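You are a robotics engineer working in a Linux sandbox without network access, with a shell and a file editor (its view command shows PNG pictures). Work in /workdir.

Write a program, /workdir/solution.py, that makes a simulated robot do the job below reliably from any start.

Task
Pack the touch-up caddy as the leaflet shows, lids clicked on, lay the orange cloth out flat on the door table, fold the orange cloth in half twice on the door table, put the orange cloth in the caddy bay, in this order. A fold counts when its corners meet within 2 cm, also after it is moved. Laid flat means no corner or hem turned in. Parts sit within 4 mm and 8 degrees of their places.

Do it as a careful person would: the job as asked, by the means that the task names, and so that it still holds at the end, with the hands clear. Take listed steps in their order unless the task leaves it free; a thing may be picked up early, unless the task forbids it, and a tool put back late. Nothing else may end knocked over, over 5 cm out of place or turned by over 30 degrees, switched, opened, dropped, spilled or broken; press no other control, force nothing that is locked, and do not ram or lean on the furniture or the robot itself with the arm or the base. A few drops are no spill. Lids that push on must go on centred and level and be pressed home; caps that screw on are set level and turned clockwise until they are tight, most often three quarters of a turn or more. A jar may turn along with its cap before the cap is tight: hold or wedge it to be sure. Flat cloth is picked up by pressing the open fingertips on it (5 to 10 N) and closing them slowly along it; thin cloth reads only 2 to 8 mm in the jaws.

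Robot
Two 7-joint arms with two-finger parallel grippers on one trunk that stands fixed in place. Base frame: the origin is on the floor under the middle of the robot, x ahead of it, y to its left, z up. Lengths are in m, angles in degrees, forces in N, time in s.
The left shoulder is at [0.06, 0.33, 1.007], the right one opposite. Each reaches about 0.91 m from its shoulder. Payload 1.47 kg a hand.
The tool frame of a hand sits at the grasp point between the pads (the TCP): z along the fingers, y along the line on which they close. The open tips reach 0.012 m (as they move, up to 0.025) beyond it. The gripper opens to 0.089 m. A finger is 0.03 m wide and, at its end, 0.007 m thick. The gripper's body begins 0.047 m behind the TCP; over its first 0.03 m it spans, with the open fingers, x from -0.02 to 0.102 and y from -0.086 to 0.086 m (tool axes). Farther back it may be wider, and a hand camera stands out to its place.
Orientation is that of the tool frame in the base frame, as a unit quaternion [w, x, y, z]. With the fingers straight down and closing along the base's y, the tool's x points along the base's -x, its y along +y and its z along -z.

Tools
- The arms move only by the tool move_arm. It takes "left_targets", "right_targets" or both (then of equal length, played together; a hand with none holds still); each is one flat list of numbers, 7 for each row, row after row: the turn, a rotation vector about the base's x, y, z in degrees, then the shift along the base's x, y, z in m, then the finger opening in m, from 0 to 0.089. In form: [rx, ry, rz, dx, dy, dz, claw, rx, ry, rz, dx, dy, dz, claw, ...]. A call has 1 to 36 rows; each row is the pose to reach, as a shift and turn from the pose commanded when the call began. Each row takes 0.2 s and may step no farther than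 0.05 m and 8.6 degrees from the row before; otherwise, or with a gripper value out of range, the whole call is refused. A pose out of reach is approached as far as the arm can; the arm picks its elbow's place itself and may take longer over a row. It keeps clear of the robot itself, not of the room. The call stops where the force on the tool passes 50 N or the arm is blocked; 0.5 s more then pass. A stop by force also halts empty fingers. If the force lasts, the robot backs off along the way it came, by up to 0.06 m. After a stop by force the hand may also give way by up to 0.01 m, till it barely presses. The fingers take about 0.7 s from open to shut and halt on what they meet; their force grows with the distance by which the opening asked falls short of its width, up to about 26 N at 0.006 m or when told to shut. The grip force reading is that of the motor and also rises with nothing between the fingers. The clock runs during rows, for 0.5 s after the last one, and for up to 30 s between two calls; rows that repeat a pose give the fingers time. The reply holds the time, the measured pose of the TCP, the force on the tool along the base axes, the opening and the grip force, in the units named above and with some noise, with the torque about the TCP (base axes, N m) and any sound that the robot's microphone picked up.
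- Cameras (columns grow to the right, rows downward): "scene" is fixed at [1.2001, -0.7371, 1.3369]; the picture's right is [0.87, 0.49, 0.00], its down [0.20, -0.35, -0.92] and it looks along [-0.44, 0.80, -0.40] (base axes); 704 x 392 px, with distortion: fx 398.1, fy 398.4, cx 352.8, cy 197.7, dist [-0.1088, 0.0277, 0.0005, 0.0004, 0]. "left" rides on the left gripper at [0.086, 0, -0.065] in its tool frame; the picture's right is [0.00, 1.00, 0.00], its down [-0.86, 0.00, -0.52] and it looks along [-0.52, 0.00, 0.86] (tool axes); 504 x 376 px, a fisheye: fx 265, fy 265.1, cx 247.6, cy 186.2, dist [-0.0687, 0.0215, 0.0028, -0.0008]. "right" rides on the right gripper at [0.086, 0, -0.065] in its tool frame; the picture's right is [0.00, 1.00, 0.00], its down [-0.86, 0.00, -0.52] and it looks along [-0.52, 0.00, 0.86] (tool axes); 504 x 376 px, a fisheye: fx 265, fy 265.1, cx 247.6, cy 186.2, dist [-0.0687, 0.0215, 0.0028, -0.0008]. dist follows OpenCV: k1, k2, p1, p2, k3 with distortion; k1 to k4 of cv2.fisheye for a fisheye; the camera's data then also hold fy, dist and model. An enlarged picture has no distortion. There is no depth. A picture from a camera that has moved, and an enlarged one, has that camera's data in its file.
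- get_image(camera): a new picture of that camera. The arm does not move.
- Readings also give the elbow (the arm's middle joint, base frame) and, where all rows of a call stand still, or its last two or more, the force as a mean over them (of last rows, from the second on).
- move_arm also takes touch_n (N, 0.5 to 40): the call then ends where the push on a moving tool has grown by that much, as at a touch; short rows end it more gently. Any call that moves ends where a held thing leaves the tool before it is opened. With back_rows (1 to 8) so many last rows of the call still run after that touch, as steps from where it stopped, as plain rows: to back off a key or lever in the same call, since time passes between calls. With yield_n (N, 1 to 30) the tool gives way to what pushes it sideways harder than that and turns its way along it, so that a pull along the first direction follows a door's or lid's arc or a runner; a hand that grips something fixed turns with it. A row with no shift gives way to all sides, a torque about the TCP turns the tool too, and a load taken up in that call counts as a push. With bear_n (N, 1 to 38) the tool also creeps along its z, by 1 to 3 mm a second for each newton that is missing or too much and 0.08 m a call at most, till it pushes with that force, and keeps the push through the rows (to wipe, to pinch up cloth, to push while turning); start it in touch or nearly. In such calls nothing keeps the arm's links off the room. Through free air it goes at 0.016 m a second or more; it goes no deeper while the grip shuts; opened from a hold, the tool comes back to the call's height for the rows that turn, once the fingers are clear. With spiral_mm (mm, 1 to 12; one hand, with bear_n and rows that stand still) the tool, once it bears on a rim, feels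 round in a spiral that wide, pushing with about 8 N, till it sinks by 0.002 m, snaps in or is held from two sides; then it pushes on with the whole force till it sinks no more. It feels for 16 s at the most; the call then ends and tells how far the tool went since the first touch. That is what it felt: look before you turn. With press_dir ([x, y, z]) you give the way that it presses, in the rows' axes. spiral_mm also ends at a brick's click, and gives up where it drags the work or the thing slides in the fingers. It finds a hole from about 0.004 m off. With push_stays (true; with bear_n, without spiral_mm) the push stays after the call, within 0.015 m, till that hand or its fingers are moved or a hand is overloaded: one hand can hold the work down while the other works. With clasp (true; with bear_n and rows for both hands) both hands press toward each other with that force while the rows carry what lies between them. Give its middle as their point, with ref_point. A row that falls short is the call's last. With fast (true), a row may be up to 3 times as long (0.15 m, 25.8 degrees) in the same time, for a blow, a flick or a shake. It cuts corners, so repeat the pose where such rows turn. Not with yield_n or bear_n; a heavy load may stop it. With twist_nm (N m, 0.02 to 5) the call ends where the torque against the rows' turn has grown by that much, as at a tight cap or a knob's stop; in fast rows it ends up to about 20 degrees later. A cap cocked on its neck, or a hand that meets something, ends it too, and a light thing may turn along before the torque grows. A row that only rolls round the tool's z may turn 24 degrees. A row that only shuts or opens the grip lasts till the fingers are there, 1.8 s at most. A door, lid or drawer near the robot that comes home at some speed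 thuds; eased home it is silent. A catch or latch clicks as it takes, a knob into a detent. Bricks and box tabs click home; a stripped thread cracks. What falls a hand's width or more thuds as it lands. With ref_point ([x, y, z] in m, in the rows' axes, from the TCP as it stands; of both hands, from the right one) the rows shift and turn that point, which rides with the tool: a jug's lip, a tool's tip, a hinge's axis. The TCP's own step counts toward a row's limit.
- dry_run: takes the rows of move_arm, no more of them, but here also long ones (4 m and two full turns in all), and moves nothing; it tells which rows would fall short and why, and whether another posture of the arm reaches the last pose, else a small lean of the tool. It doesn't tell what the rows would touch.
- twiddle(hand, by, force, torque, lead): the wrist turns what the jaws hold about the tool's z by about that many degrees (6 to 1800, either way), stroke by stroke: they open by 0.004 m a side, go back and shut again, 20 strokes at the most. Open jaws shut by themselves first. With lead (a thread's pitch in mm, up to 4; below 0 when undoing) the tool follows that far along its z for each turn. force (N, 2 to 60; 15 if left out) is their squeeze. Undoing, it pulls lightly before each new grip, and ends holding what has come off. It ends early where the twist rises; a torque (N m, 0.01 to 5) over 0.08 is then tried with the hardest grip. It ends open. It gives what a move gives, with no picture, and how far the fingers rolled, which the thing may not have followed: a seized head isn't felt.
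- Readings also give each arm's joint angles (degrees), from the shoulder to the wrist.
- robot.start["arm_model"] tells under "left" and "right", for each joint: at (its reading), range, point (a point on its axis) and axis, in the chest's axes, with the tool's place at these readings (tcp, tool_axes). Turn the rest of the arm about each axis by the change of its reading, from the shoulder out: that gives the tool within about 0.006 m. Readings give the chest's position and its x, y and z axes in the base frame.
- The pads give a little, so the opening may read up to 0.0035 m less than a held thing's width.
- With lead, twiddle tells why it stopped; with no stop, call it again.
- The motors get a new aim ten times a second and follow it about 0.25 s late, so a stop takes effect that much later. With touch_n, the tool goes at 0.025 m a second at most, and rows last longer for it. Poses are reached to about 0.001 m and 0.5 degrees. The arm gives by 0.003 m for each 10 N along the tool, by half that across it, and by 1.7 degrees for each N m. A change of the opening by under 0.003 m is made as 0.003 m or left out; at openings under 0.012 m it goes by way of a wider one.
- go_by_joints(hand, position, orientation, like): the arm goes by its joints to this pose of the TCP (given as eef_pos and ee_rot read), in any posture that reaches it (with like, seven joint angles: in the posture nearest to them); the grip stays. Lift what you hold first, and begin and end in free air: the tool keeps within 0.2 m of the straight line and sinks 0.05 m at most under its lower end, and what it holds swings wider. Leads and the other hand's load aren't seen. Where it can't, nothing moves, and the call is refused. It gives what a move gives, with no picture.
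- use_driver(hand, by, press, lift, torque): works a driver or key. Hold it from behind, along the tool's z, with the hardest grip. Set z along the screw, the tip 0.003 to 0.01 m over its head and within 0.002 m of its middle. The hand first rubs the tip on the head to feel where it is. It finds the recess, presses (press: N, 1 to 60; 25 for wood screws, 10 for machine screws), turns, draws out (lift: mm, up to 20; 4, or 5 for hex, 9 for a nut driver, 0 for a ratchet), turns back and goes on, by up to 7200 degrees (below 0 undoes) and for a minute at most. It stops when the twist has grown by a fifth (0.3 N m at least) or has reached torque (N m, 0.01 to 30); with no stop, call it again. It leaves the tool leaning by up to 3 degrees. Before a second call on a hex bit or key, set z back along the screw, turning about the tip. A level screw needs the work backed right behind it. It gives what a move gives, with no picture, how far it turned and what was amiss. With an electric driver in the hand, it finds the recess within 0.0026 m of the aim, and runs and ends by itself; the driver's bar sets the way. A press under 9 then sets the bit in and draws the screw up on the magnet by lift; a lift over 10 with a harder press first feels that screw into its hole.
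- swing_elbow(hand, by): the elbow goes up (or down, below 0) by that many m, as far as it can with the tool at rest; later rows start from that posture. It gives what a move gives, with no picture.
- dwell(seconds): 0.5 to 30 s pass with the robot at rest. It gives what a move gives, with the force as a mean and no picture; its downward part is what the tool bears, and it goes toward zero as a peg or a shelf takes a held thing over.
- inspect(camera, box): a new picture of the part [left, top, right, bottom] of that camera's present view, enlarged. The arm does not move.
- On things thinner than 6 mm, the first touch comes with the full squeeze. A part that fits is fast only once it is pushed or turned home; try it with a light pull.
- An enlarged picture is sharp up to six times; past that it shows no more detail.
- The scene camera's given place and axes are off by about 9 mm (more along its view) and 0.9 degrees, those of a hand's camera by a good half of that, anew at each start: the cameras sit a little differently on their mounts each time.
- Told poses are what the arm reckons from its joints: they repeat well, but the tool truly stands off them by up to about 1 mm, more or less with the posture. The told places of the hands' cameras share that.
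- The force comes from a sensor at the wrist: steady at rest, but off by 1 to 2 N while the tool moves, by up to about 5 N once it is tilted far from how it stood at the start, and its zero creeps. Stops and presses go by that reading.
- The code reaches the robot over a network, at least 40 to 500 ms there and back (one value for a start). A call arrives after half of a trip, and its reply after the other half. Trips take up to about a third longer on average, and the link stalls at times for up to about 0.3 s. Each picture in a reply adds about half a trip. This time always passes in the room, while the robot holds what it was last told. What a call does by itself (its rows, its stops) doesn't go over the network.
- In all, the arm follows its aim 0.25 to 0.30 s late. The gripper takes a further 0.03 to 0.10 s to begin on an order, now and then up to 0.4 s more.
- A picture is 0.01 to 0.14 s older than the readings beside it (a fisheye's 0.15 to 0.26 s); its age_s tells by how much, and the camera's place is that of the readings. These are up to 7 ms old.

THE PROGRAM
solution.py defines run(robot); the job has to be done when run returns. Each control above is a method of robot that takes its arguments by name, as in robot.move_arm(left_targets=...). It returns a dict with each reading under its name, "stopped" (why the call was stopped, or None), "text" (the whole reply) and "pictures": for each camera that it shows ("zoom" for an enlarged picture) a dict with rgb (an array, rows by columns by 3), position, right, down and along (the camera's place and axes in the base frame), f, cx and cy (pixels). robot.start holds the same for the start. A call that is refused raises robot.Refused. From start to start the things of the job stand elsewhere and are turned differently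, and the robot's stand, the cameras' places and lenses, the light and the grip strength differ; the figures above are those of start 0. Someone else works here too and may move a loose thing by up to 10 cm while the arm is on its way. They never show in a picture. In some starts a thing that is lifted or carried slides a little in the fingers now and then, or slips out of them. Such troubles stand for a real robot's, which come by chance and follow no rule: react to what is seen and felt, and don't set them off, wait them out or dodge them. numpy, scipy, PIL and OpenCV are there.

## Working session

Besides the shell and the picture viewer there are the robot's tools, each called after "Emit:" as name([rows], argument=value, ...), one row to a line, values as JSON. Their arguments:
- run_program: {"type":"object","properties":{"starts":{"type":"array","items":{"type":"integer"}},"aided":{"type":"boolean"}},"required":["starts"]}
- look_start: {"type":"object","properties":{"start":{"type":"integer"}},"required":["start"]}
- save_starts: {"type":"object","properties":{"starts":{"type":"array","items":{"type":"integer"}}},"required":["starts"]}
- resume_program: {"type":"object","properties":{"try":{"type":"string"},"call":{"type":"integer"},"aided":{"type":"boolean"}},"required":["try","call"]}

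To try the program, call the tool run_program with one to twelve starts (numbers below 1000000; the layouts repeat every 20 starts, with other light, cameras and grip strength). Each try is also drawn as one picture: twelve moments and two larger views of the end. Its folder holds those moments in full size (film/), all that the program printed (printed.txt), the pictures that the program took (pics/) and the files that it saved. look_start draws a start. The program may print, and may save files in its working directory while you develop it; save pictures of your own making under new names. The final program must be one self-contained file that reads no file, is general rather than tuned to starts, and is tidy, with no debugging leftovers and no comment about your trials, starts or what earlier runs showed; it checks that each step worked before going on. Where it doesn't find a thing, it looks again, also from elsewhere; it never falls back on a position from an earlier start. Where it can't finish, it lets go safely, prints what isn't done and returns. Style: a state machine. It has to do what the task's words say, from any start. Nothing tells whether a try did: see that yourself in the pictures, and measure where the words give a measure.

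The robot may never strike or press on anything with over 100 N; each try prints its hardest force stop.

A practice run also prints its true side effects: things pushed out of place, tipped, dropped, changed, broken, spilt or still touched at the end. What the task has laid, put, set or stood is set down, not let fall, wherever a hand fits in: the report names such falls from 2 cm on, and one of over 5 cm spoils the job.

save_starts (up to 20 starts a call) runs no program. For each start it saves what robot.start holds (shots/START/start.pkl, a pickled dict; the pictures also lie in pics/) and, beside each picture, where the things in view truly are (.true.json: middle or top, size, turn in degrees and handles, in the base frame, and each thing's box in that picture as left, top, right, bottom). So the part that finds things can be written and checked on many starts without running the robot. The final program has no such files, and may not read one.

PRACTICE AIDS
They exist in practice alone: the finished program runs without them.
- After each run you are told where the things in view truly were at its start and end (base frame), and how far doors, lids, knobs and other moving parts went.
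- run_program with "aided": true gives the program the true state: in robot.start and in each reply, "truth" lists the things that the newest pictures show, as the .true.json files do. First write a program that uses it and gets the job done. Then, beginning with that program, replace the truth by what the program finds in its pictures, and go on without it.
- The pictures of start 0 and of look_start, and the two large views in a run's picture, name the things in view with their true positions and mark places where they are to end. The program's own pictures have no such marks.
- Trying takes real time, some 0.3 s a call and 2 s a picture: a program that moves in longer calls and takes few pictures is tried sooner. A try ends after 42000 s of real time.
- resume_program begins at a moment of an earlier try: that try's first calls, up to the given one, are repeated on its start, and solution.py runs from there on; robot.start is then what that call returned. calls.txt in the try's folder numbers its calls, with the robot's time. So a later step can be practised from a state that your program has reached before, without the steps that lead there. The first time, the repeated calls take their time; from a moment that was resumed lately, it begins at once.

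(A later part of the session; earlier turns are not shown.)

```bash
cd /workdir; cat src/g_fold.py
```

```text
class Standing:
    """The states that slide the leaflet's stand out of the way and back."""

    PARKED = 0.925

    def __init__(self, job):
        self.job, self.rig, self.eye = job, job.rig, job.eye
        self.pose = self.home = self.goal = self.then = None
        self.slides = 0

    def find(self):
        """Looks for the stand where it should be, then from other places."""
        expected = self.pose if self.pose is not None else np.array([0.5, self.job.rack[1] - 0.58])
        models = [(BOARD[[3, 0, 1, 2]], 0.62, 0.58), (PLATE, 0.52, 0.84)]
        for aside, (corners, camera_x, x) in product((0, 0.15, -0.15), models[::1 if expected[0] < 0.72 else -1]):
            y = expected[1] + aside
            self.rig.go(self.rig.left, (*self.eye.pose([camera_x, y + 0.04, 1.38], 0, 25), WIDE), still=1)
            view = self.eye.look((0.65, y), (0.35, 0.42), TABLE + 0.1)
            pose = spot_stand(view, self.job.wood, corners, (x, y), (0.2, 0.2))
            dbg_stand(self, pose)  #dbg
            if pose is not None:
                self.pose = pose
                return
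        raise Trouble('the leaflet was not found')

    def note_place(self):
        self.find()
        self.home = self.pose
        return self.job.folding.find_heap

    def park(self):
        self.goal, self.then, self.slides = np.array([self.PARKED, self.home[1] + 0.015, 0]), self.job.folding.look_at_cloth, 0
        return self.check

    def bring_back(self):
        self.goal, self.then, self.slides = self.home, self.job.withdraw, 0
        return self.check

    def check(self):
        self.find()
        if length(self.pose[:2] - self.goal[:2]) < 0.02 and abs(self.pose[2] - self.goal[2]) < 6:
            return self.then
        self.slides += 1
        if self.slides > 4:
            raise Trouble('the leaflet cannot be slid')
        return self.slide

    def slide(self):
        """The right hand takes the stand by its gusset from behind and slides it along the table."""
        rig, arm = self.rig, self.rig.right
        blocked = rig.go(arm, (*gusset_hold(self.pose, 0.13), 0.06), gusset_hold(self.pose, 0.04), gusset_hold(self.pose), still=1)
        if not blocked:
            rig.go(arm, (None, None, 0), still=1)
            dbg('gusset', arm.width)  #dbg
            if 0.001 < arm.width < 0.007:
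                way = self.goal - self.pose
                aside = np.array([0, max(self.pose[1], self.goal[1]), 0])
                between = [(self.pose + share * way) * (1, 0, 1) + aside for share in (0.08, 0.92)]
                if not rig.go(arm, *map(gusset_hold, [*between, self.goal]), step=0.035):
                    self.pose = self.goal
        rig.go(arm, (None, None, 0.05), (None, None), (arm.p - 0.11 * arm.R[:, 2], None))
        if arm.p[0] > 0.6:
            rest = self.job.folding.rest(arm)
            rig.go(arm, (rest[0] + (0.13, 0.1, -0.02), rest[1]))
            rig.swing(arm, *rest, self.job.RIGHT_POSTURE)
        return self.check

    def is_clear_of(self, outline):
        """Whether the stand can slide away without running into the cloth."""
        return outline.rim[:, 1].min() > placed(self.home, STAND_HALF * (1, 1))[1] + 0.01


class Folding:
    """The states that lay the cloth out, fold it and put it into the bay."""

    MOST_LAYS = 22
    BITE = 0.026   # how much of the folded cloth the fingers take

    def __init__(self, job):
        self.job, self.rig, self.eye = job, job.rig, job.eye
        self.left, self.right = job.rig.arms
        self.outline = self.pinches = None
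        self.last, self.let_go_at = None, np.zeros((0, 2))   # the last kind of lay, and where it ended
        self.lays = self.square_lays = self.strokes = self.failures = 0
        self.missed = []   # pinches that took nothing
        self.folds = 0
        self.flat = self.stowed = False
        self.chance = np.random.default_rng(0)

    @property
    def y(self):
        """The middle of the room that the stand has left."""
        return self.job.standing.home[1] + 0.035

    def rest(self, arm):
        return np.array([0.42, self.y + (0.3 if arm is self.left else -0.4), 1.17]), tool(0, 30)

    # ---- looking

    def see(self, ys, z=TABLE):
        """The cloth's outline, from the first of these places along the table that shows all of it."""
        for y in ys:
            plans = {self.left: [(*self.eye.pose([0.52, y, 1.36], 0, 26), WIDE)]}
            if self.job.standing.pose[0] > 0.8:
                plans[self.right] = [(*self.rest(self.right), WIDE)]
            self.rig.move(plans, still=1)
            for arm in plans:
                self.rig.raise_elbow(arm)
            plan = Map(self.eye.look((0.68, y), (0.3, 0.34)), (0.68, y), (0.3, 0.34), z, 0.003)
            mask = cloth_mask(plan, self.job.wood)
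            if mask.sum() * plan.cell ** 2 > 0.005 and not mask[:, :4].any() and not mask[:, -4:].any():
                low, high = plan.grid[mask > 0].min(0), plan.grid[mask > 0].max(0)
                middle, half = (low + high) / 2, (high - low) / 2 + 0.025
                plan = Map(self.eye.look(middle, half), middle, half, z)
                self.outline = Outline(plan, cloth_mask(plan, self.job.wood))
                dbg_cloth(self)  #dbg
                return self.outline
        raise Trouble('the cloth was not found')

    def see_in_room(self):
        return self.see(self.y + np.array([0, 0.2, 0.45, -0.12]))

    # ---- pinching and letting go

    def plan(self, arm, xy, yaws, opening, inward=(0, 0)):
        floor = ground(self.job.rack, xy)
        cloud = np.vstack([self.job.packing.obstacles(), stand_cloud(self.job.standing.pose)])
        return plan_pinch(arm, xy, floor, yaws, opening, inward, cloud) if floor < RACK_TOP else None

    def approach(self, pinches, claw):
        def way(pinch):
            p, R, _ = pinch.pose(0.03, claw)
            return [(p - 0.07 * R[:, 2], R, claw), (p, R, claw)]

        stopped = self.rig.move({pinch.arm: way(pinch) for pinch in pinches})
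        if stopped:
            self.raise_hands(pinches)
        return not stopped

    def pinch(self, pinches):
        """Presses the open fingertips on the cloth, closes them along it and lifts a little. Lets go again unless every hand holds."""
        opening = pinches[0].opening
        if not self.approach(pinches, opening):
            return False
        closing = [(-0.0035, claw) for claw in np.linspace(opening, 0, int(opening / 0.0052) + 1)]
        steps = [(0.008, opening), (-0.0035, opening), *closing, (-0.0035, 0), (0.004, 0), (0.004, 0), (0.014, 0), (0.03, 0)]
        stopped = self.rig.move({pinch.arm: [pinch.pose(*step) for step in steps] for pinch in pinches})
        dbg('pinch', stopped, [(np.round(p.xy, 3).tolist(), round(p.yaw), int(p.tilt), p.arm.width) for p in pinches])  #dbg
        if stopped or min(pinch.arm.width for pinch in pinches) < HOLDING:
            self.unpinch(pinches)
            return False
        return True

    def unpinch(self, pinches):
        """A pinch played backwards: the pressing fingertips draw the gathered cloth flat again."""
        claws = np.arange(0.006, pinches[0].opening + 0.009, 0.007)
        steps = [(0.006, 0), (-0.0012, 0), *[(-0.0012, claw) for claw in claws], (-0.0012, claws[-1]), (0.02, claws[-1])]
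        self.rig.move({pinch.arm: [pinch.pose(*step) for step in steps] for pinch in pinches}, step=0.03)
        self.raise_hands(pinches)

    def raise_hands(self, pinches):
        self.rig.move({pinch.arm: [(at(pinch.arm.p, max(pinch.arm.p[2], TABLE + 0.13)), None)] for pinch in pinches})

    def release_at(self, arm, xy, yaw, inward, least_tilt=0):
        tilt = max(arm.least_tilt(xy - 0.03 * inward, TABLE, yaw), arm.least_tilt(xy, TABLE, yaw), least_tilt)
        return Pinch(arm, xy - ONE_LAYER / 2 * inward, TABLE, yaw, tilt if tilt < 32 else 0, ONE_LAYER, inward)

    # ---- laying the cloth out

    def count_lay(self):
        self.lays += 1
        self.strokes = 0
        if self.lays > self.MOST_LAYS:
            raise Trouble('the cloth could not be laid out and folded neatly')

    def tip_pinches(self):
        """(doubt, tip, pinch) for the ways in which the left hand can take a tip. Those far from where the cloth was last held are likely to be corners."""
        outline = self.outline
        origin = self.let_go_at.mean(0) if len(self.let_go_at) else outline.middle
        for tip, turn in product(outline.tips, (0, 45, -45, 90)):
            for inset in (0.036, 0.05, 0.065, 0.085):
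                pinch = self.plan(self.left, tip.xy + inset * tip.inward, wrap(around(heading(tip.inward) + 90 + turn, 15), 180), ONE_LAYER, tip.inward * (turn != 90))
                if pinch and outline.depth(pinch.xy) > 0.006:
                    failed = sum(length(pinch.xy - old.xy) < 0.02 and 1 + (abs(wrap(pinch.yaw - old.yaw, 180)) < 25) for old in self.missed)
                    yield tip.doubt + 800 * inset - 300 * length(tip.xy - origin) + abs(turn) / 8 + pinch.tilt / 2 + 12 * failed, tip, pinch
                    break

    def lay_from_one_hand(self, courses):
        """Lets the cloth hang from a tip and draws it out, the same face up, along the one of the courses (start, end) that suits the wrist."""
        rig, arm = self.rig, self.left
        choices = list(self.tip_pinches())
        if not choices:
            raise Trouble('no part of the cloth is within reach')
        _, tip, pinch = min(choices, key=lambda choice: choice[0] + 6 * self.failures * self.chance.normal())
        if not self.pinch([pinch]):
            self.missed.append(pinch)
            return
        yaw, start, end = min(((wrap(pinch.yaw + heading(start - end) - heading(tip.inward)), start, end) for start, end in courses), key=lambda course: abs(course[0]))
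        yaw, way, first = np.clip(yaw, -120, 120), unit(end - start), arm.p[:2]
        dbg('one hand', tip.xy, round(tip.angle), round(tip.doubt), yaw)  #dbg
        hang = [(first, 0.15, pinch.yaw), ((first + start) / 2, 0.46, (pinch.yaw + yaw) / 2), (start, 0.46, yaw)]
        lay = [(start, 0.4), (end - 0.07 * way, 0.035), (end, 0.008)]
        stopped = rig.go(arm, *[carrying(*goal) for goal in hang], still=2)
        stopped = stopped or rig.go(arm, *[carrying(xy, height, yaw) for xy, height in lay], step=0.04)
        if stopped:
            rig.go(arm, (at(arm.p, max(arm.p[2], TABLE + 0.2)), None, ONE_LAYER))
        else:
            self.unpinch([self.release_at(arm, end, yaw, -way)])
        self.last, self.let_go_at, self.missed = 'one hand', end[None], []

    def find_heap(self):
        """Takes the cloth out of the stand's way, into the lane between the stand and the caddy."""
        lane = (self.job.standing.home[1] + STAND_HALF[1] + self.job.rack[1] - BAY_HALF[1]) / 2 + 0.01
        outline = self.see(lane + np.array([-0.05, 0.2, -0.3]))
        if self.job.standing.is_clear_of(outline):
            return self.job.standing.park
        self.count_lay()
        self.lay_from_one_hand([(np.array([0.42, lane]), np.array([0.83, lane]))])
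        return self.find_heap

    def lay_anew(self):
        ends = np.array([(0.59, self.y + 0.27), (0.59, self.y - 0.19)])
        self.lay_from_one_hand([ends, ends[::-1] + (0, -0.05)])
        return self.look_at_cloth

    def look_at_cloth(self):
        """Decides what the cloth needs next in order to lie flat."""
        before = self.outline.share
        outline = self.see_in_room()
        self.folds = 0
        spread = outline.share > 0.97 and outline.sides.min() > SIDE - 0.012
        if outline.share > 0.9 and outline.gaps.max() > 0.0055 and not self.strokes:
            return self.stroke_corners
        self.flat = spread and outline.gaps.max() < min(0.0075 + 0.001 * self.square_lays, 0.011)
        if self.flat:
            return self.fold_first
        self.count_lay()
        self.failures = self.failures + 1 if abs(outline.share - before) < 0.04 and outline.share < 0.9 else 0
        for kind, a, b in self.holds():
            if (a - b) @ (0.5, 1) < 0:
                a, b = b, a
            yaws = around(heading(a - b) - 90, 45 if kind == 'square' else 75)
            self.pinches = [self.plan(self.left, a, yaws, ONE_LAYER, b - a), self.plan(self.right, b, yaws, ONE_LAYER, a - b)]
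            if all(self.pinches) and length(a - b) > 0.17:
                self.last = kind
                return self.lay_from_both_hands
        return self.lay_anew

    def stroke_corners(self):
        """At each corner that falls short, one fingertip holds the cloth down while the other one strokes outward."""
        outline = self.outline
        self.strokes += 1
        for corner, gap in zip(outline.corners, outline.gaps):
            inward = unit(outline.corners.mean(0) - corner)
            xy = corner + (max(2 * gap + 0.024, 0.075) - STROKE / 2) * inward
            arms = self.rig.arms[::1 if corner[1] > self.y else -1]
            strokes = [self.plan(arm, xy, [wrap(heading(inward) + 90, 180)], STROKE, inward) for arm in arms if gap > 0.0055]
            for stroke in [stroke for stroke in strokes if stroke][:1]:
                dbg('stroke', stroke.arm.side, corner, gap, stroke.yaw, stroke.tilt)  #dbg
                if self.approach([stroke], 0):
                    self.unpinch([stroke])
                self.rig.go(stroke.arm, (*self.rest(stroke.arm), WIDE))
        return self.look_at_cloth

    def holds(self):
        """Pairs of spots for the two hands, the most promising first: the ends of a hem where one shows, else those of a diagonal."""
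        outline = self.outline

        def at_hem(a, b):
            way = unit(b - a)
            return a + 0.03 * way + 0.012 * turned(way, 90), b - 0.03 * way + 0.012 * turned(way, 90)

        if outline.share > 0.7:
            corners = np.where(outline.gaps[:, None] < 0.02, outline.corners, outline.nearest(outline.corners))
            far = max(range(4), key=lambda i: outline.outward(i)[0])
            turn_it = outline.gaps[[far - 1, far]].max() > max(outline.gaps[[far - 3, far - 2]].max(), 0.0075)
            for i in (far + np.array([-1, 0, 2] if turn_it else [0, -1, 2])) % 4:
                if max(outline.gaps[i - 1], outline.gaps[i]) < 0.05:
                    yield 'square', *at_hem(corners[i - 1], corners[i])
        for doubt, a, b in sorted(outline.hems(), key=lambda hem: hem[0]):
            if doubt < (7 if self.last == 'diagonal' else 2.2) and self.last != 'hem':
                yield 'hem', *at_hem(a, b)
        a, b = outline.ends()
        if length(b - a) > 0.335 and self.last != 'diagonal':
            yield 'diagonal', a + 0.03 * unit(b - a), b - 0.03 * unit(b - a)

    def pair(self, middle, angle, apart, height, yaws=(-90, -90), lean=(0, 0), splay=0):
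        """Poses of both hands on a line at that angle, the left one ahead. Their yaws count from the line; near the parked stand they lean away from it."""
        poses = {}
        for arm, side, yaw in zip(self.rig.arms, (1, -1), yaws):
            xy = middle + side * apart / 2 * along(angle)
            poses[arm] = carrying(xy, height, angle + yaw, (max(lean[0], 250 * (xy[0] - 0.66)), lean[1]) - side * splay * along(angle))
        return poses

    def carry(self, pairs, **options):
        return self.rig.move({arm: [pair[arm] for pair in pairs] for arm in self.rig.arms}, **options)

    def lay_from_both_hands(self):
        """Hangs the cloth from both hands, pulls it taut and draws it out on the table, the same face up.

        Where it can, it draws it up over the table's edge, which combs out corners that are tucked under."""
        rig, (a, b) = self.rig, (pinch.held for pinch in self.pinches)
        if not self.pinch(self.pinches):
            self.last = None
            return self.look_at_cloth
        angle, apart, middle = heading(a - b), length(a - b) - 0.008, (a + b) / 2
        toward_robot = (self.outline.middle - middle) @ along(angle - 90) > -0.02
        top, height = np.array([0.69 if toward_robot else 0.45, self.y]), 0.27 if self.last == 'diagonal' else 0.335
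        lean = (10 * toward_robot, 0)
        self.carry([self.pair((middle + top) / 2, (angle + 90) / 2, apart, 0.6 * height), self.pair(top, 90, apart, height, lean=2 * np.array(lean))], still=1)
        before, spread = self.left.p[1] - self.right.p[1], np.array([0, (0.39 - apart) / 2, 0])
        if min(self.left.width, self.right.width) > HOLDING:
            rig.move({self.left: [(self.left.p + spread, None)], self.right: [(self.right.p - spread, None)]}, step=0.02, touch_n=2)
            apart += self.left.p[1] - self.right.p[1] - before - 0.003
        dbg('taut', self.last, toward_robot, round(apart, 3), self.left.width, self.right.width)  #dbg
        self.last = 'diagonal' if apart > 0.3 else self.last
        drop = 0.3 if apart < 0.27 else 0.24
        if toward_robot or min(self.left.width, self.right.width) < HOLDING:
            end = 0.7 - drop
            path = [(0.78, drop + 0.03)] * 3 + [(0.768, drop), (end + 0.08, 0.025), (end, 0.008)]
        else:
            end = 0.42 + drop
            path = [(OFF_TABLE, drop + 0.03)] * 3 + [(OFF_TABLE, drop - 0.1), (0.41, drop - 0.1), (end - 0.06, 0.025), (end, 0.008)]
        pairs = [self.pair(np.array([x, self.y]), 90, apart, height, lean=lean) for x, height in path]
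        if self.carry(pairs, step=0.04):
            self.carry([self.pair(np.array([0.6, self.y]), 90, apart, 0.2), pairs[-1]])
        self.let_go_at = (end, self.y) + np.outer((1, -1), (0, apart / 2))
        self.unpinch([self.release_at(arm, xy, 0, np.array([0, side]), 0 if toward_robot else 8) for arm, xy, side in zip(rig.arms, self.let_go_at, (-1, 1))])
        self.square_lays += self.last == 'square'
        return self.look_at_cloth

    # ---- folding

    def fold(self, facing, opening, yaws, splay, angle, crease):
        """Lifts the cloth by its midline, so that the halves hang together, turns that line to `angle` and draws the cloth out with its crease at a spot."""
        a, b = self.outline.midline(facing)
        line, way = heading(a - b), along(angle + 90)
        a, b = a - HALF_FINGER * along(line), b + HALF_FINGER * along(line)
        pinches = [self.plan(arm, xy, [line + yaw], opening) for arm, xy, yaw in zip(self.rig.arms, (a, b), yaws)]
        for pinch in pinches if all(pinches) and splay else ():
            pinch.tilt = -splay
        if not all(pinches) or not self.pinch(pinches):
            return False

        def pair(xy, angle, height, lean=0):
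            return self.pair(xy, angle, length(a - b) - 0.001, height, yaws, -lean * along(angle + 90), splay)

        drop, middle = (SIDE - opening) / 2, (a + b) / 2
        end = crease - opening / 2 * way
        start = end - (drop + 0.065) * way
        lift = [pair(middle + share * (start - middle), line + share * (angle - line), drop + 0.03) for share in (0, 1 / 3, 2 / 3, 1)]
        self.carry(lift, step=0.025, still=2)
        dbg_shot(self, 'up', start)  #dbg
        lay = [(drop + 0.06, drop + 0.01, 0), (drop + 0.005, drop - 0.015, 10), (0.04, 0.028, 30), (0, 0.011, 35)]
        self.carry([pair(end - back * way, angle, height, lean) for back, height, lean in lay], step=0.025)
        dbg('folded', self.left.width, self.right.width)  #dbg
        self.leave_crease(self.rig.arms, way)
        self.last, self.let_go_at = None, np.zeros((0, 2))
        return True

    def leave_crease(self, arms, way):
        """Opens the fingers a little and draws them off the crease, which they tip over."""
        leaving = [(0.004, 0, 0.012), (0.01, 0, 0.018), (0.024, 0.006, 0.018), (0.045, 0.025, 0.018), (0.04, 0.06, 0.018)]
        self.rig.move({arm: [(arm.p + at(ahead * way, rise), None, claw) for ahead, rise, claw in leaving] for arm in arms})

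    def fold_first(self):
        if self.fold(90, 0.05, (0, 0), 0, 30, np.array([0.583, self.y - 0.015]) + SIDE / 4 * along(120)):
            return self.check_first_fold
        self.count_lay()
        return self.lay_anew if self.chance.random() < 0.3 else self.look_at_cloth

    def check_first_fold(self):
        outline = self.see_in_room()
        short, long = np.sort(outline.sides).reshape(2, 2)
        if abs(outline.share - 0.5) < 0.05 and short.max() < SIDE / 2 + 0.018 and abs(long - SIDE).max() < 0.02 and outline.gaps.max() < 0.014:
            self.folds = 1
            return self.fold_second
        return self.look_at_cloth

    def fold_second(self):
        if self.fold(120, ALL_LAYERS, (0, -180), 6 * (self.failures % 2), 90, np.array([TABLE_NEAR + 0.04, self.y - 0.03])):
            return self.check_second_fold
        self.count_lay()
        self.failures += 1
        return self.check_first_fold

    def check_second_fold(self):
        outline = self.see_in_room()
        if abs(outline.share - 0.26) < 0.04 and abs(outline.sides - SIDE / 2).max() < 0.025:
            self.folds = 2
            return self.take_folded
        return self.look_at_cloth

    # ---- into the bay

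    def take_folded(self):
        """One finger slides the folded cloth until its crease stands over the table's edge; the other one closes on it from below."""
        rig, arm, opening = self.rig, self.left, 0.06
        crease = self.outline.midline(180)[0]
        first = crease + (self.BITE, 0)
        edge = np.array([table_edge(self.eye.look((TABLE_NEAR, crease[1]), (0.04, 0.21)), crease[1]) + 0.003, crease[1]])
        dbg('edge', edge, first)  #dbg

        def pose(xy, height, lean, claw):
            R = Rot.from_euler('y', -lean, degrees=True).as_matrix() @ tool(90)
            return at(xy, TABLE + height) - tip_length(claw) * R[:, 2] - claw / 2 * R[:, 1], R, claw

        if rig.go(arm, pose(first, 0.12, 0, opening), pose(first, 0.035, 0, opening)):
            raise Trouble('the folded cloth is out of reach')
        slide = [pose(first, height, 0, opening) for height in (0.015, 0.004, 0)] + [pose(xy, 0, 0, opening) for xy in np.linspace(first, edge, 7)]
        scoop = [pose(edge, 0.001, lean, opening) for lean in range(0, 36, 7)] + [pose(edge, 0.001, 35, claw) for claw in np.linspace(opening, 0.022, 6)]
        stopped = rig.go(arm, *slide, *scoop, pose(edge, 0.006, 35, 0.014), pose(edge, 0.009, 35, 0.006), *[pose(edge, 0.01, 35, 0)] * 3)
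        dbg('scoop', stopped, arm.width, arm.force)  #dbg
        dbg_shot(self, 'scooped', first, 0.12, 0.9)  #dbg
        if stopped or arm.width < 2 * HOLDING:
            rig.go(arm, pose(edge, 0.012, 35, opening), pose(edge, 0.012, 0, opening), pose(edge, 0.1, 0, opening))
            self.count_lay()
            return self.check_second_fold
        return self.stow

    def stow(self):
        """Hangs the folded cloth from the hand and draws it over the bay's side wall, so that its loose corners trail."""
        rig, arm, rack, drop = self.rig, self.left, self.job.rack, SIDE / 2 - self.BITE
        way, floor = along(rack[2] + 90), BAY_FLOOR - TABLE
        end = placed(rack, BAY_MIDDLE) + (drop - SIDE / 4 + 0.002) * way
        start, lifted = end - (drop + 0.11) * way, arm.p[:2] + (drop + 0.02, 0)
        rig.go(arm, carrying(arm.p[:2] + (0.6 * drop, 0), 0.8 * drop, 90, (20, 0)), carrying(lifted, drop + 0.03, 90), step=0.025)
        dbg_shot(self, 'lifted', arm.p)  #dbg
        rig.go(arm, *[carrying(lifted + share * (start - lifted), drop + 0.03, 90 + share * (rack[2] - 90)) for share in (1 / 3, 2 / 3, 1)], step=0.025, still=2)
        dbg_shot(self, 'over', start)  #dbg
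        lay = [(drop + 0.1, drop + 0.02, 0), (drop + 0.02, drop - 0.005, 10), (0.04, floor + 0.035, 25), (0, floor + 0.013, 30)]
        rig.go(arm, *[carrying(end - back * way, height, rack[2], -lean * way) for back, height, lean in lay], step=0.02)
        dbg('stowed', arm.width)  #dbg
        dbg_shot(self, 'laid', end, 0.14, 0.9)  #dbg
        rig.go(arm, *[(arm.p + at(ahead * way, rise), None, claw) for ahead, rise, claw in ((0.002, 0, 0.012), (0.008, 0.001, 0.016), (0.02, 0.012, 0.016), (0.035, 0.035, 0.016), (0.04, 0.12, 0.016))])
        return self.check_bay

    def check_bay(self):
        rack = self.job.rack
        outline = self.see(rack[1] + np.array([0, -0.3, -0.55]), BAY_FLOOR + 0.004)
        inside = (abs(own(rack, outline.rim) - BAY_MIDDLE) < BAY_HALF + 0.006).all()
        self.stowed = inside and abs(outline.share - 0.25) < 0.05
        return self.job.standing.bring_back if self.stowed else self.look_at_cloth
```

```bash
cd /workdir; cat src/a_motion.py src/e_cloth.py
```

```text
"""Packs the touch-up caddy, lays the orange cloth out, folds it twice and puts it into the caddy's bay.

The job is a state machine: every state is a method that does one step, checks it and returns the next state.
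The left hand's camera does all the looking. The leaflet's stand is slid aside for the work with both hands and put back.
Lengths are in metres, angles in degrees.
"""
from dataclasses import dataclass
from itertools import permutations, product

import cv2
import numpy as np
from scipy.ndimage import gaussian_filter1d, maximum_filter1d
from scipy.optimize import least_squares
from scipy.spatial.transform import Rotation as Rot

TABLE, TABLE_NEAR, TABLE_FAR = 0.88, 0.37, 1.03
UP = np.array([0.0, 0.0, 1.0])
WIDE = 0.089
HALF_FINGER = 0.014
CAMERA_PLACE = np.array([0.086, 0.0, -0.065])
CAMERA_AXES = np.array([[0.0, 1.0, 0.0], [-0.857, 0.0, -0.515], [-0.515, 0.0, 0.857]]).T


class Trouble(Exception):
    """The job cannot go on."""


# ---------------------------------------------------------------- geometry

def at(xy, z):
    xy = np.asarray(xy, float)[..., :2]
    return np.concatenate([xy, np.broadcast_to(z, xy.shape[:-1])[..., None]], -1)


def along(angle):
    return np.stack([np.cos(np.radians(angle)), np.sin(np.radians(angle))], -1)


def turned(xy, angle):
    return np.asarray(xy, float) @ np.array([along(angle), along(angle + 90)])


def length(v):
    return np.linalg.norm(v, axis=-1)


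def unit(v):
    return np.asarray(v, float) / np.maximum(length(v), 1e-9)[..., None]


def cross(a, b):
    return a[..., 0] * b[..., 1] - a[..., 1] * b[..., 0]


def heading(v):
    return float(np.degrees(np.arctan2(v[1], v[0])))


def wrap(angle, period=360.0):
    return (angle + period / 2) % period - period / 2


def placed(pose, xy):
    """Points of a thing's own frame in the base frame; its pose is (x, y, yaw)."""
    return pose[:2] + turned(np.asarray(xy)[..., :2], pose[2])


def own(pose, xy):
    """Points of the base frame in a thing's own frame."""
    return turned(np.asarray(xy)[..., :2] - pose[:2], -pose[2])


# ---------------------------------------------------------------- arms

def tool(yaw, tilt=0.0):
    """Orientation with the camera's side toward `yaw` and the fingers tilted that way from straight down."""
    return Rot.from_euler('ZY', [yaw, -tilt], degrees=True).as_matrix() @ np.diag([1.0, -1.0, -1.0])


def tip_length(opening):
    return 0.025 - 2.2 * (opening - 0.012) ** 2


def tip_pose(xy, z, yaw, tilt, opening):
    """Pose that has the fingertips over a spot with their lowest edge at z."""
    R = tool(yaw, tilt)
    return at(xy, z + HALF_FINGER * abs(R[2, 0])) - tip_length(opening) * R[:, 2], R


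def clearance(p, R, opening, cloud):
    """Least distance from the hand to the points; below zero where it would hit them."""
    x, y, z = ((cloud - p) @ R).T
    behind = tip_length(opening) - z
    fingers = np.max([abs(x) - 0.015, abs(y) - opening / 2 - 0.0075 - 0.5 * np.clip(behind, 0, 0.055), -behind], 0)
    body = np.max([abs(x - 0.04) - 0.065, abs(y) - 0.086, z + 0.047], 0)
    wrist = np.max([abs(x) - 0.05, abs(y) - 0.086, z + 0.075], 0)
    return min(fingers.min(), body.min(), wrist.min())


def rows_between(first, last, step, turn_step):
    """Evenly spaced rows that lead from one row to another; a row holds (position, orientation, opening) for each arm."""
    legs = [(np.subtract(q, p), Rot.from_matrix(S @ R.T).as_rotvec(degrees=True), wide - claw) for (p, R, claw), (q, S, wide) in zip(first, last)]
    count = int(np.ceil(max(max(length(shift) / step, length(turn) / turn_step, 1) for shift, turn, _ in legs)))
    return [[(p + s * shift, Rot.from_rotvec(s * turn, degrees=True).as_matrix() @ R, claw + s * widening)
             for (p, R, claw), (shift, turn, widening) in zip(first, legs)] for s in np.arange(1, count + 1) / count]


def leaning(lean):
    """The turn that makes upright fingers point by so many degrees along x and y."""
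    return Rot.from_rotvec([lean[1], -lean[0], 0], degrees=True).as_matrix()


def carrying(xy, height, yaw, lean=(0.0, 0.0)):
    """Pose with the shut fingertips that high over the table."""
    R = leaning(lean) @ tool(yaw)
    return at(xy, TABLE + height) - tip_length(0) * R[:, 2], R


class Arm:
    """One arm's latest readings, and its reach."""

    def __init__(self, side):
        self.side = side
        self.shoulder = np.array([0.06, 0.33 if side == 'left' else -0.33, 1.007])
        self.claw = WIDE
        self.p = self.R = self.width = self.force = self.joints = None

    def read(self, reply):
        w, x, y, z = reply[self.side + '_ee_rot']
        self.p, self.R = np.array(reply[self.side + '_eef_pos']), Rot.from_quat([x, y, z, w]).as_matrix()
        self.width, self.force = reply[self.side + '_width'], np.array(reply[self.side + '_contact_force'])
        self.joints = reply[self.side + '_joint angles']

    def reaches(self, p, R, stretch=0.63):
        to_wrist = p - 0.247 * R[:, 2] - self.shoulder
        ahead = to_wrist @ R[:, 2]
        return np.hypot(ahead, np.sqrt(to_wrist @ to_wrist - ahead ** 2) - 0.076) < stretch

    def least_tilt(self, xy, z, yaw):
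        """The least tilt with which the fingertips reach a spot; 90 if there is none."""
        return next((tilt for tilt in np.arange(0, 60, 2.0) if self.reaches(*tip_pose(xy, z, yaw, tilt, 0.03))), 90.0)

    def within_reach(self, p, R, claw):
        """The pose itself, or with the least outward lean about the fingertips that lets the arm reach it."""
        tips = p + tip_length(claw) * R[:, 2]
        for lean in range(70):
            leant = leaning(lean * unit(tips[:2] - self.shoulder[:2])) @ R
            if self.reaches(tips - tip_length(claw) * leant[:, 2], leant, 0.642):
                return tips - tip_length(claw) * leant[:, 2], leant, claw
        return p, R, claw


class Rig:
    """Moves the arms through poses of the base frame."""

    def __init__(self, robot):
        self.robot = robot
        self.arms = self.left, self.right = Arm('left'), Arm('right')
        self.reply = None
        self.read(robot.start)

    def read(self, reply):
        self.reply = reply
        for arm in self.arms:
            arm.read(reply)
        return reply['stopped']

    def move(self, plans, step=0.045, still=0, **options):
        """Each arm of `plans` passes its equally many goals (position, orientation[, opening]), where None keeps a value. Returns why it stopped, if so."""
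        aim = [(arm.p, arm.R, arm.claw) for arm in plans]
        track = [aim]
        for goals in zip(*plans.values()):
            last, aim = aim, [[old if new is None else new for old, new in zip(pose, (*goal, None))] for pose, goal in zip(aim, goals)]
            for row in rows_between(last, aim, step, 8):
                track += rows_between(track[-1], [arm.within_reach(*pose) for arm, pose in zip(plans, row)], 0.048, 8.4)
        track = track[1:] + track[-1:] * still
        for first in range(0, len(track), 36):
            part, rows = dict(zip(plans, zip(*track[first:first + 36]))), {}
            for arm, poses in part.items():
                arm.claw = poses[-1][2]
                rows[arm.side + '_targets'] = [float(v) for p, R, claw in poses for v in (
                    *Rot.from_matrix(R @ arm.R.T).as_rotvec(degrees=True), *(p - arm.p), np.clip(claw, 0, WIDE))]
            stopped = self.read(self.robot.move_arm(**rows, **options))
            dbg_move(self, part, options)  #dbg
            if stopped:
                return stopped
            if 'bear_n' not in options and any(length(arm.p - poses[-1][0]) > 0.012 for arm, poses in part.items()):
                return 'fell short'
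        return None

    def go(self, arm, *goals, **options):
        return self.move({arm: goals}, **options)

    def swing(self, arm, p, R, like):
        x, y, z, w = Rot.from_matrix(R).as_quat()
        return self.read(self.robot.go_by_joints(hand=arm.side, position=[float(v) for v in p], orientation=[w, x, y, z], like=like))

    def raise_elbow(self, arm):
        """With the hand in free air, brings an elbow that has wandered to one side back on top."""
        base, shoulder, roll, elbow, _, wrist, hand = arm.joints
        if abs(roll) > 22:
            dbg('  elbow', arm.side, arm.joints)  #dbg
            self.swing(arm, arm.p, arm.R, [base + roll, shoulder, 0, elbow, 0, wrist, hand])
            dbg('  ->', arm.joints)  #dbg


# ---------------------------------------------------------------- the cloth as it is seen

SIDE = 0.31


@dataclass
class Tip:
    index: int          # on the rim
    xy: np.ndarray
    inward: np.ndarray
    angle: float
    doubt: float        # that it is a corner of the cloth, in degrees


def cloth_mask(plan, wood):
    """The largest orange patch on the table."""
    tint = tints(cv2.GaussianBlur(plan.rgb, (0, 0), 0.8)) - wood
    orange = plan.seen & (tint[..., 0] > 0.18) & (tint[..., 2] > -1.2) & (plan.grid[..., 0] > TABLE_NEAR + 0.005) & (plan.grid[..., 0] < TABLE_FAR - 0.03)
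    orange = cv2.morphologyEx(orange.astype(np.uint8), cv2.MORPH_CLOSE, np.ones((3, 3), np.uint8))
    contours = sorted(cv2.findContours(orange, cv2.RETR_EXTERNAL, cv2.CHAIN_APPROX_NONE)[0], key=cv2.contourArea)
    return cv2.drawContours(np.zeros_like(orange), contours[-1:], -1, 1, -1)


def fit_line(points):
    """Direction and a point of the line through the points."""
    return cv2.fitLine(points * 1e3, cv2.DIST_HUBER, 0, 0.01, 0.01).reshape(2, 2) / [[1.0], [1e3]]


def table_edge(view, y):
    """The x of the table's near edge."""
    plan = Map(view, (TABLE_NEAR, y), (0.03, 0.2))
    change = length(gaussian_filter1d(tints(plan.rgb) * (3, 3, 1), 1.5, axis=0, order=1))
    return plan.grid[np.median(change, 1).argmax(), 0, 0]


class Outline:
    """The cloth's silhouette: its rim, anticlockwise in steps of a millimetre, the tips that stand out of it and the four sides that fit it."""

    def __init__(self, plan, mask):
        self.plan = plan  #dbg
        self.share = mask.sum() * plan.cell ** 2 / SIDE ** 2
        self.middle = plan.grid[mask > 0].mean(0)
        contour = max(cv2.findContours(mask, cv2.RETR_EXTERNAL, cv2.CHAIN_APPROX_NONE)[0], key=len)
        rim = gaussian_filter1d(plan.xy(contour[:, 0]), 1.0, axis=0, mode='wrap')
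        rim = rim if cross(rim, np.roll(rim, -1, 0)).sum() > 0 else rim[::-1]
        rim = np.vstack([rim, rim[:1]])
        run = np.r_[0, np.cumsum(length(np.diff(rim, axis=0)))]
        self.rim = np.stack([np.interp(np.arange(0, run[-1], 0.001), run, axis) for axis in rim.T], 1)
        self.tips = self.find_tips()
        self.corners = self.fit_corners()
        self.sides = length(self.corners - np.roll(self.corners, 1, 0))
        self.gaps = np.array([self.gap(corner) for corner in self.corners])

    def find_tips(self):
        def bend(span):
            back, ahead = (unit(np.roll(self.rim, k, 0) - self.rim) for k in (span, -span))
            return np.degrees(np.arctan2(cross(ahead, back), (ahead * back).sum(1))) % 360, unit(ahead + back)

        (close, _), (wide, inward), (widest, _) = bend(8), bend(25), bend(45)
        angles, tips = (wide + close) / 2, []
        while angles.min() < 145 or not tips:
            i = angles.argmin()
            tips.append(Tip(i, self.rim[i], inward[i], angles[i], (abs(close[i] - 100) + abs(wide[i] - 92) + abs(widest[i] - 90)) / 3))
            angles[np.arange(i - 20, i + 21) % len(angles)] = 180
        return tips

    def fit_corners(self):
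        box = cv2.boxPoints(cv2.minAreaRect(self.rim.astype(np.float32))).astype(float)
        box = box if cross(box[1] - box[0], box[2] - box[1]) > 0 else box[::-1]
        lines = []
        for a, b in zip(box, np.roll(box, -1, 0)):
            run, depth = (self.rim - a) @ (b - a) / length(b - a) ** 2, cross(unit(b - a), self.rim - a)
            side = self.rim[(abs(run - 0.5) < 0.36) & (depth < 0.3 * length(box - np.roll(box, 1, 0)).min())]
            lines.append(fit_line(side if len(side) > 30 else np.array([a, b])))
        crossings = [p + u * cross(q - p, v) / cross(u, v) if abs(cross(u, v)) > 0.7 else corner for corner, (u, p), (v, q) in zip(box, np.roll(lines, 1, 0), lines)]
        return np.array(crossings, float)

    def gap(self, corner):
        """How far the rim falls short of a corner, or of the point where the two hems next to it would meet."""
        nearest = length(self.rim - corner).argmin()
        (u, p), (v, q) = (fit_line(self.rim.take(nearest + side * np.arange(18, 60), 0, mode='wrap')) for side in (-1, 1))
        blunt = -self.depth(p + u * cross(q - p, v) / cross(u, v)) if abs(cross(u, v)) > 0.85 else 0.015
        return max(-self.depth(corner), blunt, 0)

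    def depth(self, xy):
        """How far a spot lies inside the rim."""
        return cv2.pointPolygonTest((self.rim * 1e3).astype(np.float32), tuple(xy * 1e3), True) / 1e3

    def nearest(self, spots):
        return self.rim[length(np.asarray(spots)[:, None] - self.rim).argmin(1)]

    def midline(self, toward):
        """The middle of the side that faces a direction, and that of the opposite side."""
        middles = self.nearest((self.corners + np.roll(self.corners, -1, 0)) / 2)
        first = (middles @ along(toward)).argmax()
        return middles[first], middles[first - 2]

    def outward(self, i):
        """The direction in which the side from corner i - 1 to corner i faces."""
        return turned(unit(self.corners[i] - self.corners[i - 1]), -90)

    def ends(self):
        """The two points of the rim that lie farthest apart."""
        rim = self.rim[::3]
        apart = length(rim[:, None] - rim)
        return rim[list(np.unravel_index(apart.argmax(), apart.shape))]

    def hems(self):
        """(doubt, a, b) for all stretches of the rim that could be a whole hem from corner a to corner b."""
        for a, b in permutations(self.tips, 2):
            stretch = np.roll(self.rim, -a.index, 0)[:(b.index - a.index) % len(self.rim) + 1]
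            span, way = length(b.xy - a.xy), unit(b.xy - a.xy)
            if 0.22 < span < SIDE + 0.02 and len(stretch) < 360:
                sharper, blunter = sorted((a.angle, b.angle))
                bow = abs(cross(way, stretch - a.xy)).max()
                yield abs(span - 0.3) / 0.025 + bow / 0.015 + max(sharper - 100, 0) / 5 + max(blunter - 105, 0) / 20 + 0.8 * abs(way[0]), a.xy, b.xy


# ---------------------------------------------------------------- how to pinch the cloth

ONE_LAYER, ALL_LAYERS = 0.042, 0.07   # openings: an inner layer slips out of a narrow pinch and stays in a wide one
STROKE = 0.08                         # opening to which a stroke spreads the fingers
OFF_TABLE = TABLE_NEAR - 0.025        # x at which the cloth hangs in front of the table
HOLDING = 0.0007                      # least opening with cloth between the shut fingers


@dataclass
class Pinch:
    arm: Arm
    xy: np.ndarray
    floor: float
    yaw: float
    tilt: float
    opening: float
    inward: np.ndarray   # the finger on this side keeps its place while the other one closes on it; zero: both move

    @property
    def held(self):
        """Where the fingers meet."""
        closing = along(self.yaw + 90)
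        return self.xy + self.opening / 2 * closing * np.sign(closing @ self.inward)

    def pose(self, height, claw):
        xy = self.held + (self.xy - self.held) * claw / self.opening
        return (*tip_pose(xy, self.floor + height, self.yaw, self.tilt, claw), claw)


def plan_pinch(arm, xy, floor, yaws, opening, inward, cloud):
    """The pinch at the first of the yaws that the arm reaches fairly upright and clear of the points, or None."""
    choices = []
    for rank, yaw in enumerate(yaws):
        pinch = Pinch(arm, xy, floor, yaw, 0.0, opening, np.asarray(inward))
        pinch.tilt = max(arm.least_tilt(spot, floor, yaw) for spot in (xy, pinch.held))
        if pinch.tilt <= 32 and clearance(*pinch.pose(0, opening), near(cloud, xy, 0.2)) > 0.003:
            choices.append((rank + max(pinch.tilt - 16, 0) / 4, pinch))
    return min(choices, key=lambda choice: choice[0])[1] if choices and xy[0] > TABLE_NEAR + 0.02 else None


def around(yaw, most):
    """Angles that stray ever farther from a yaw, to both sides."""
    return yaw + np.array(sorted(range(-most, most + 1, 15), key=abs))
```

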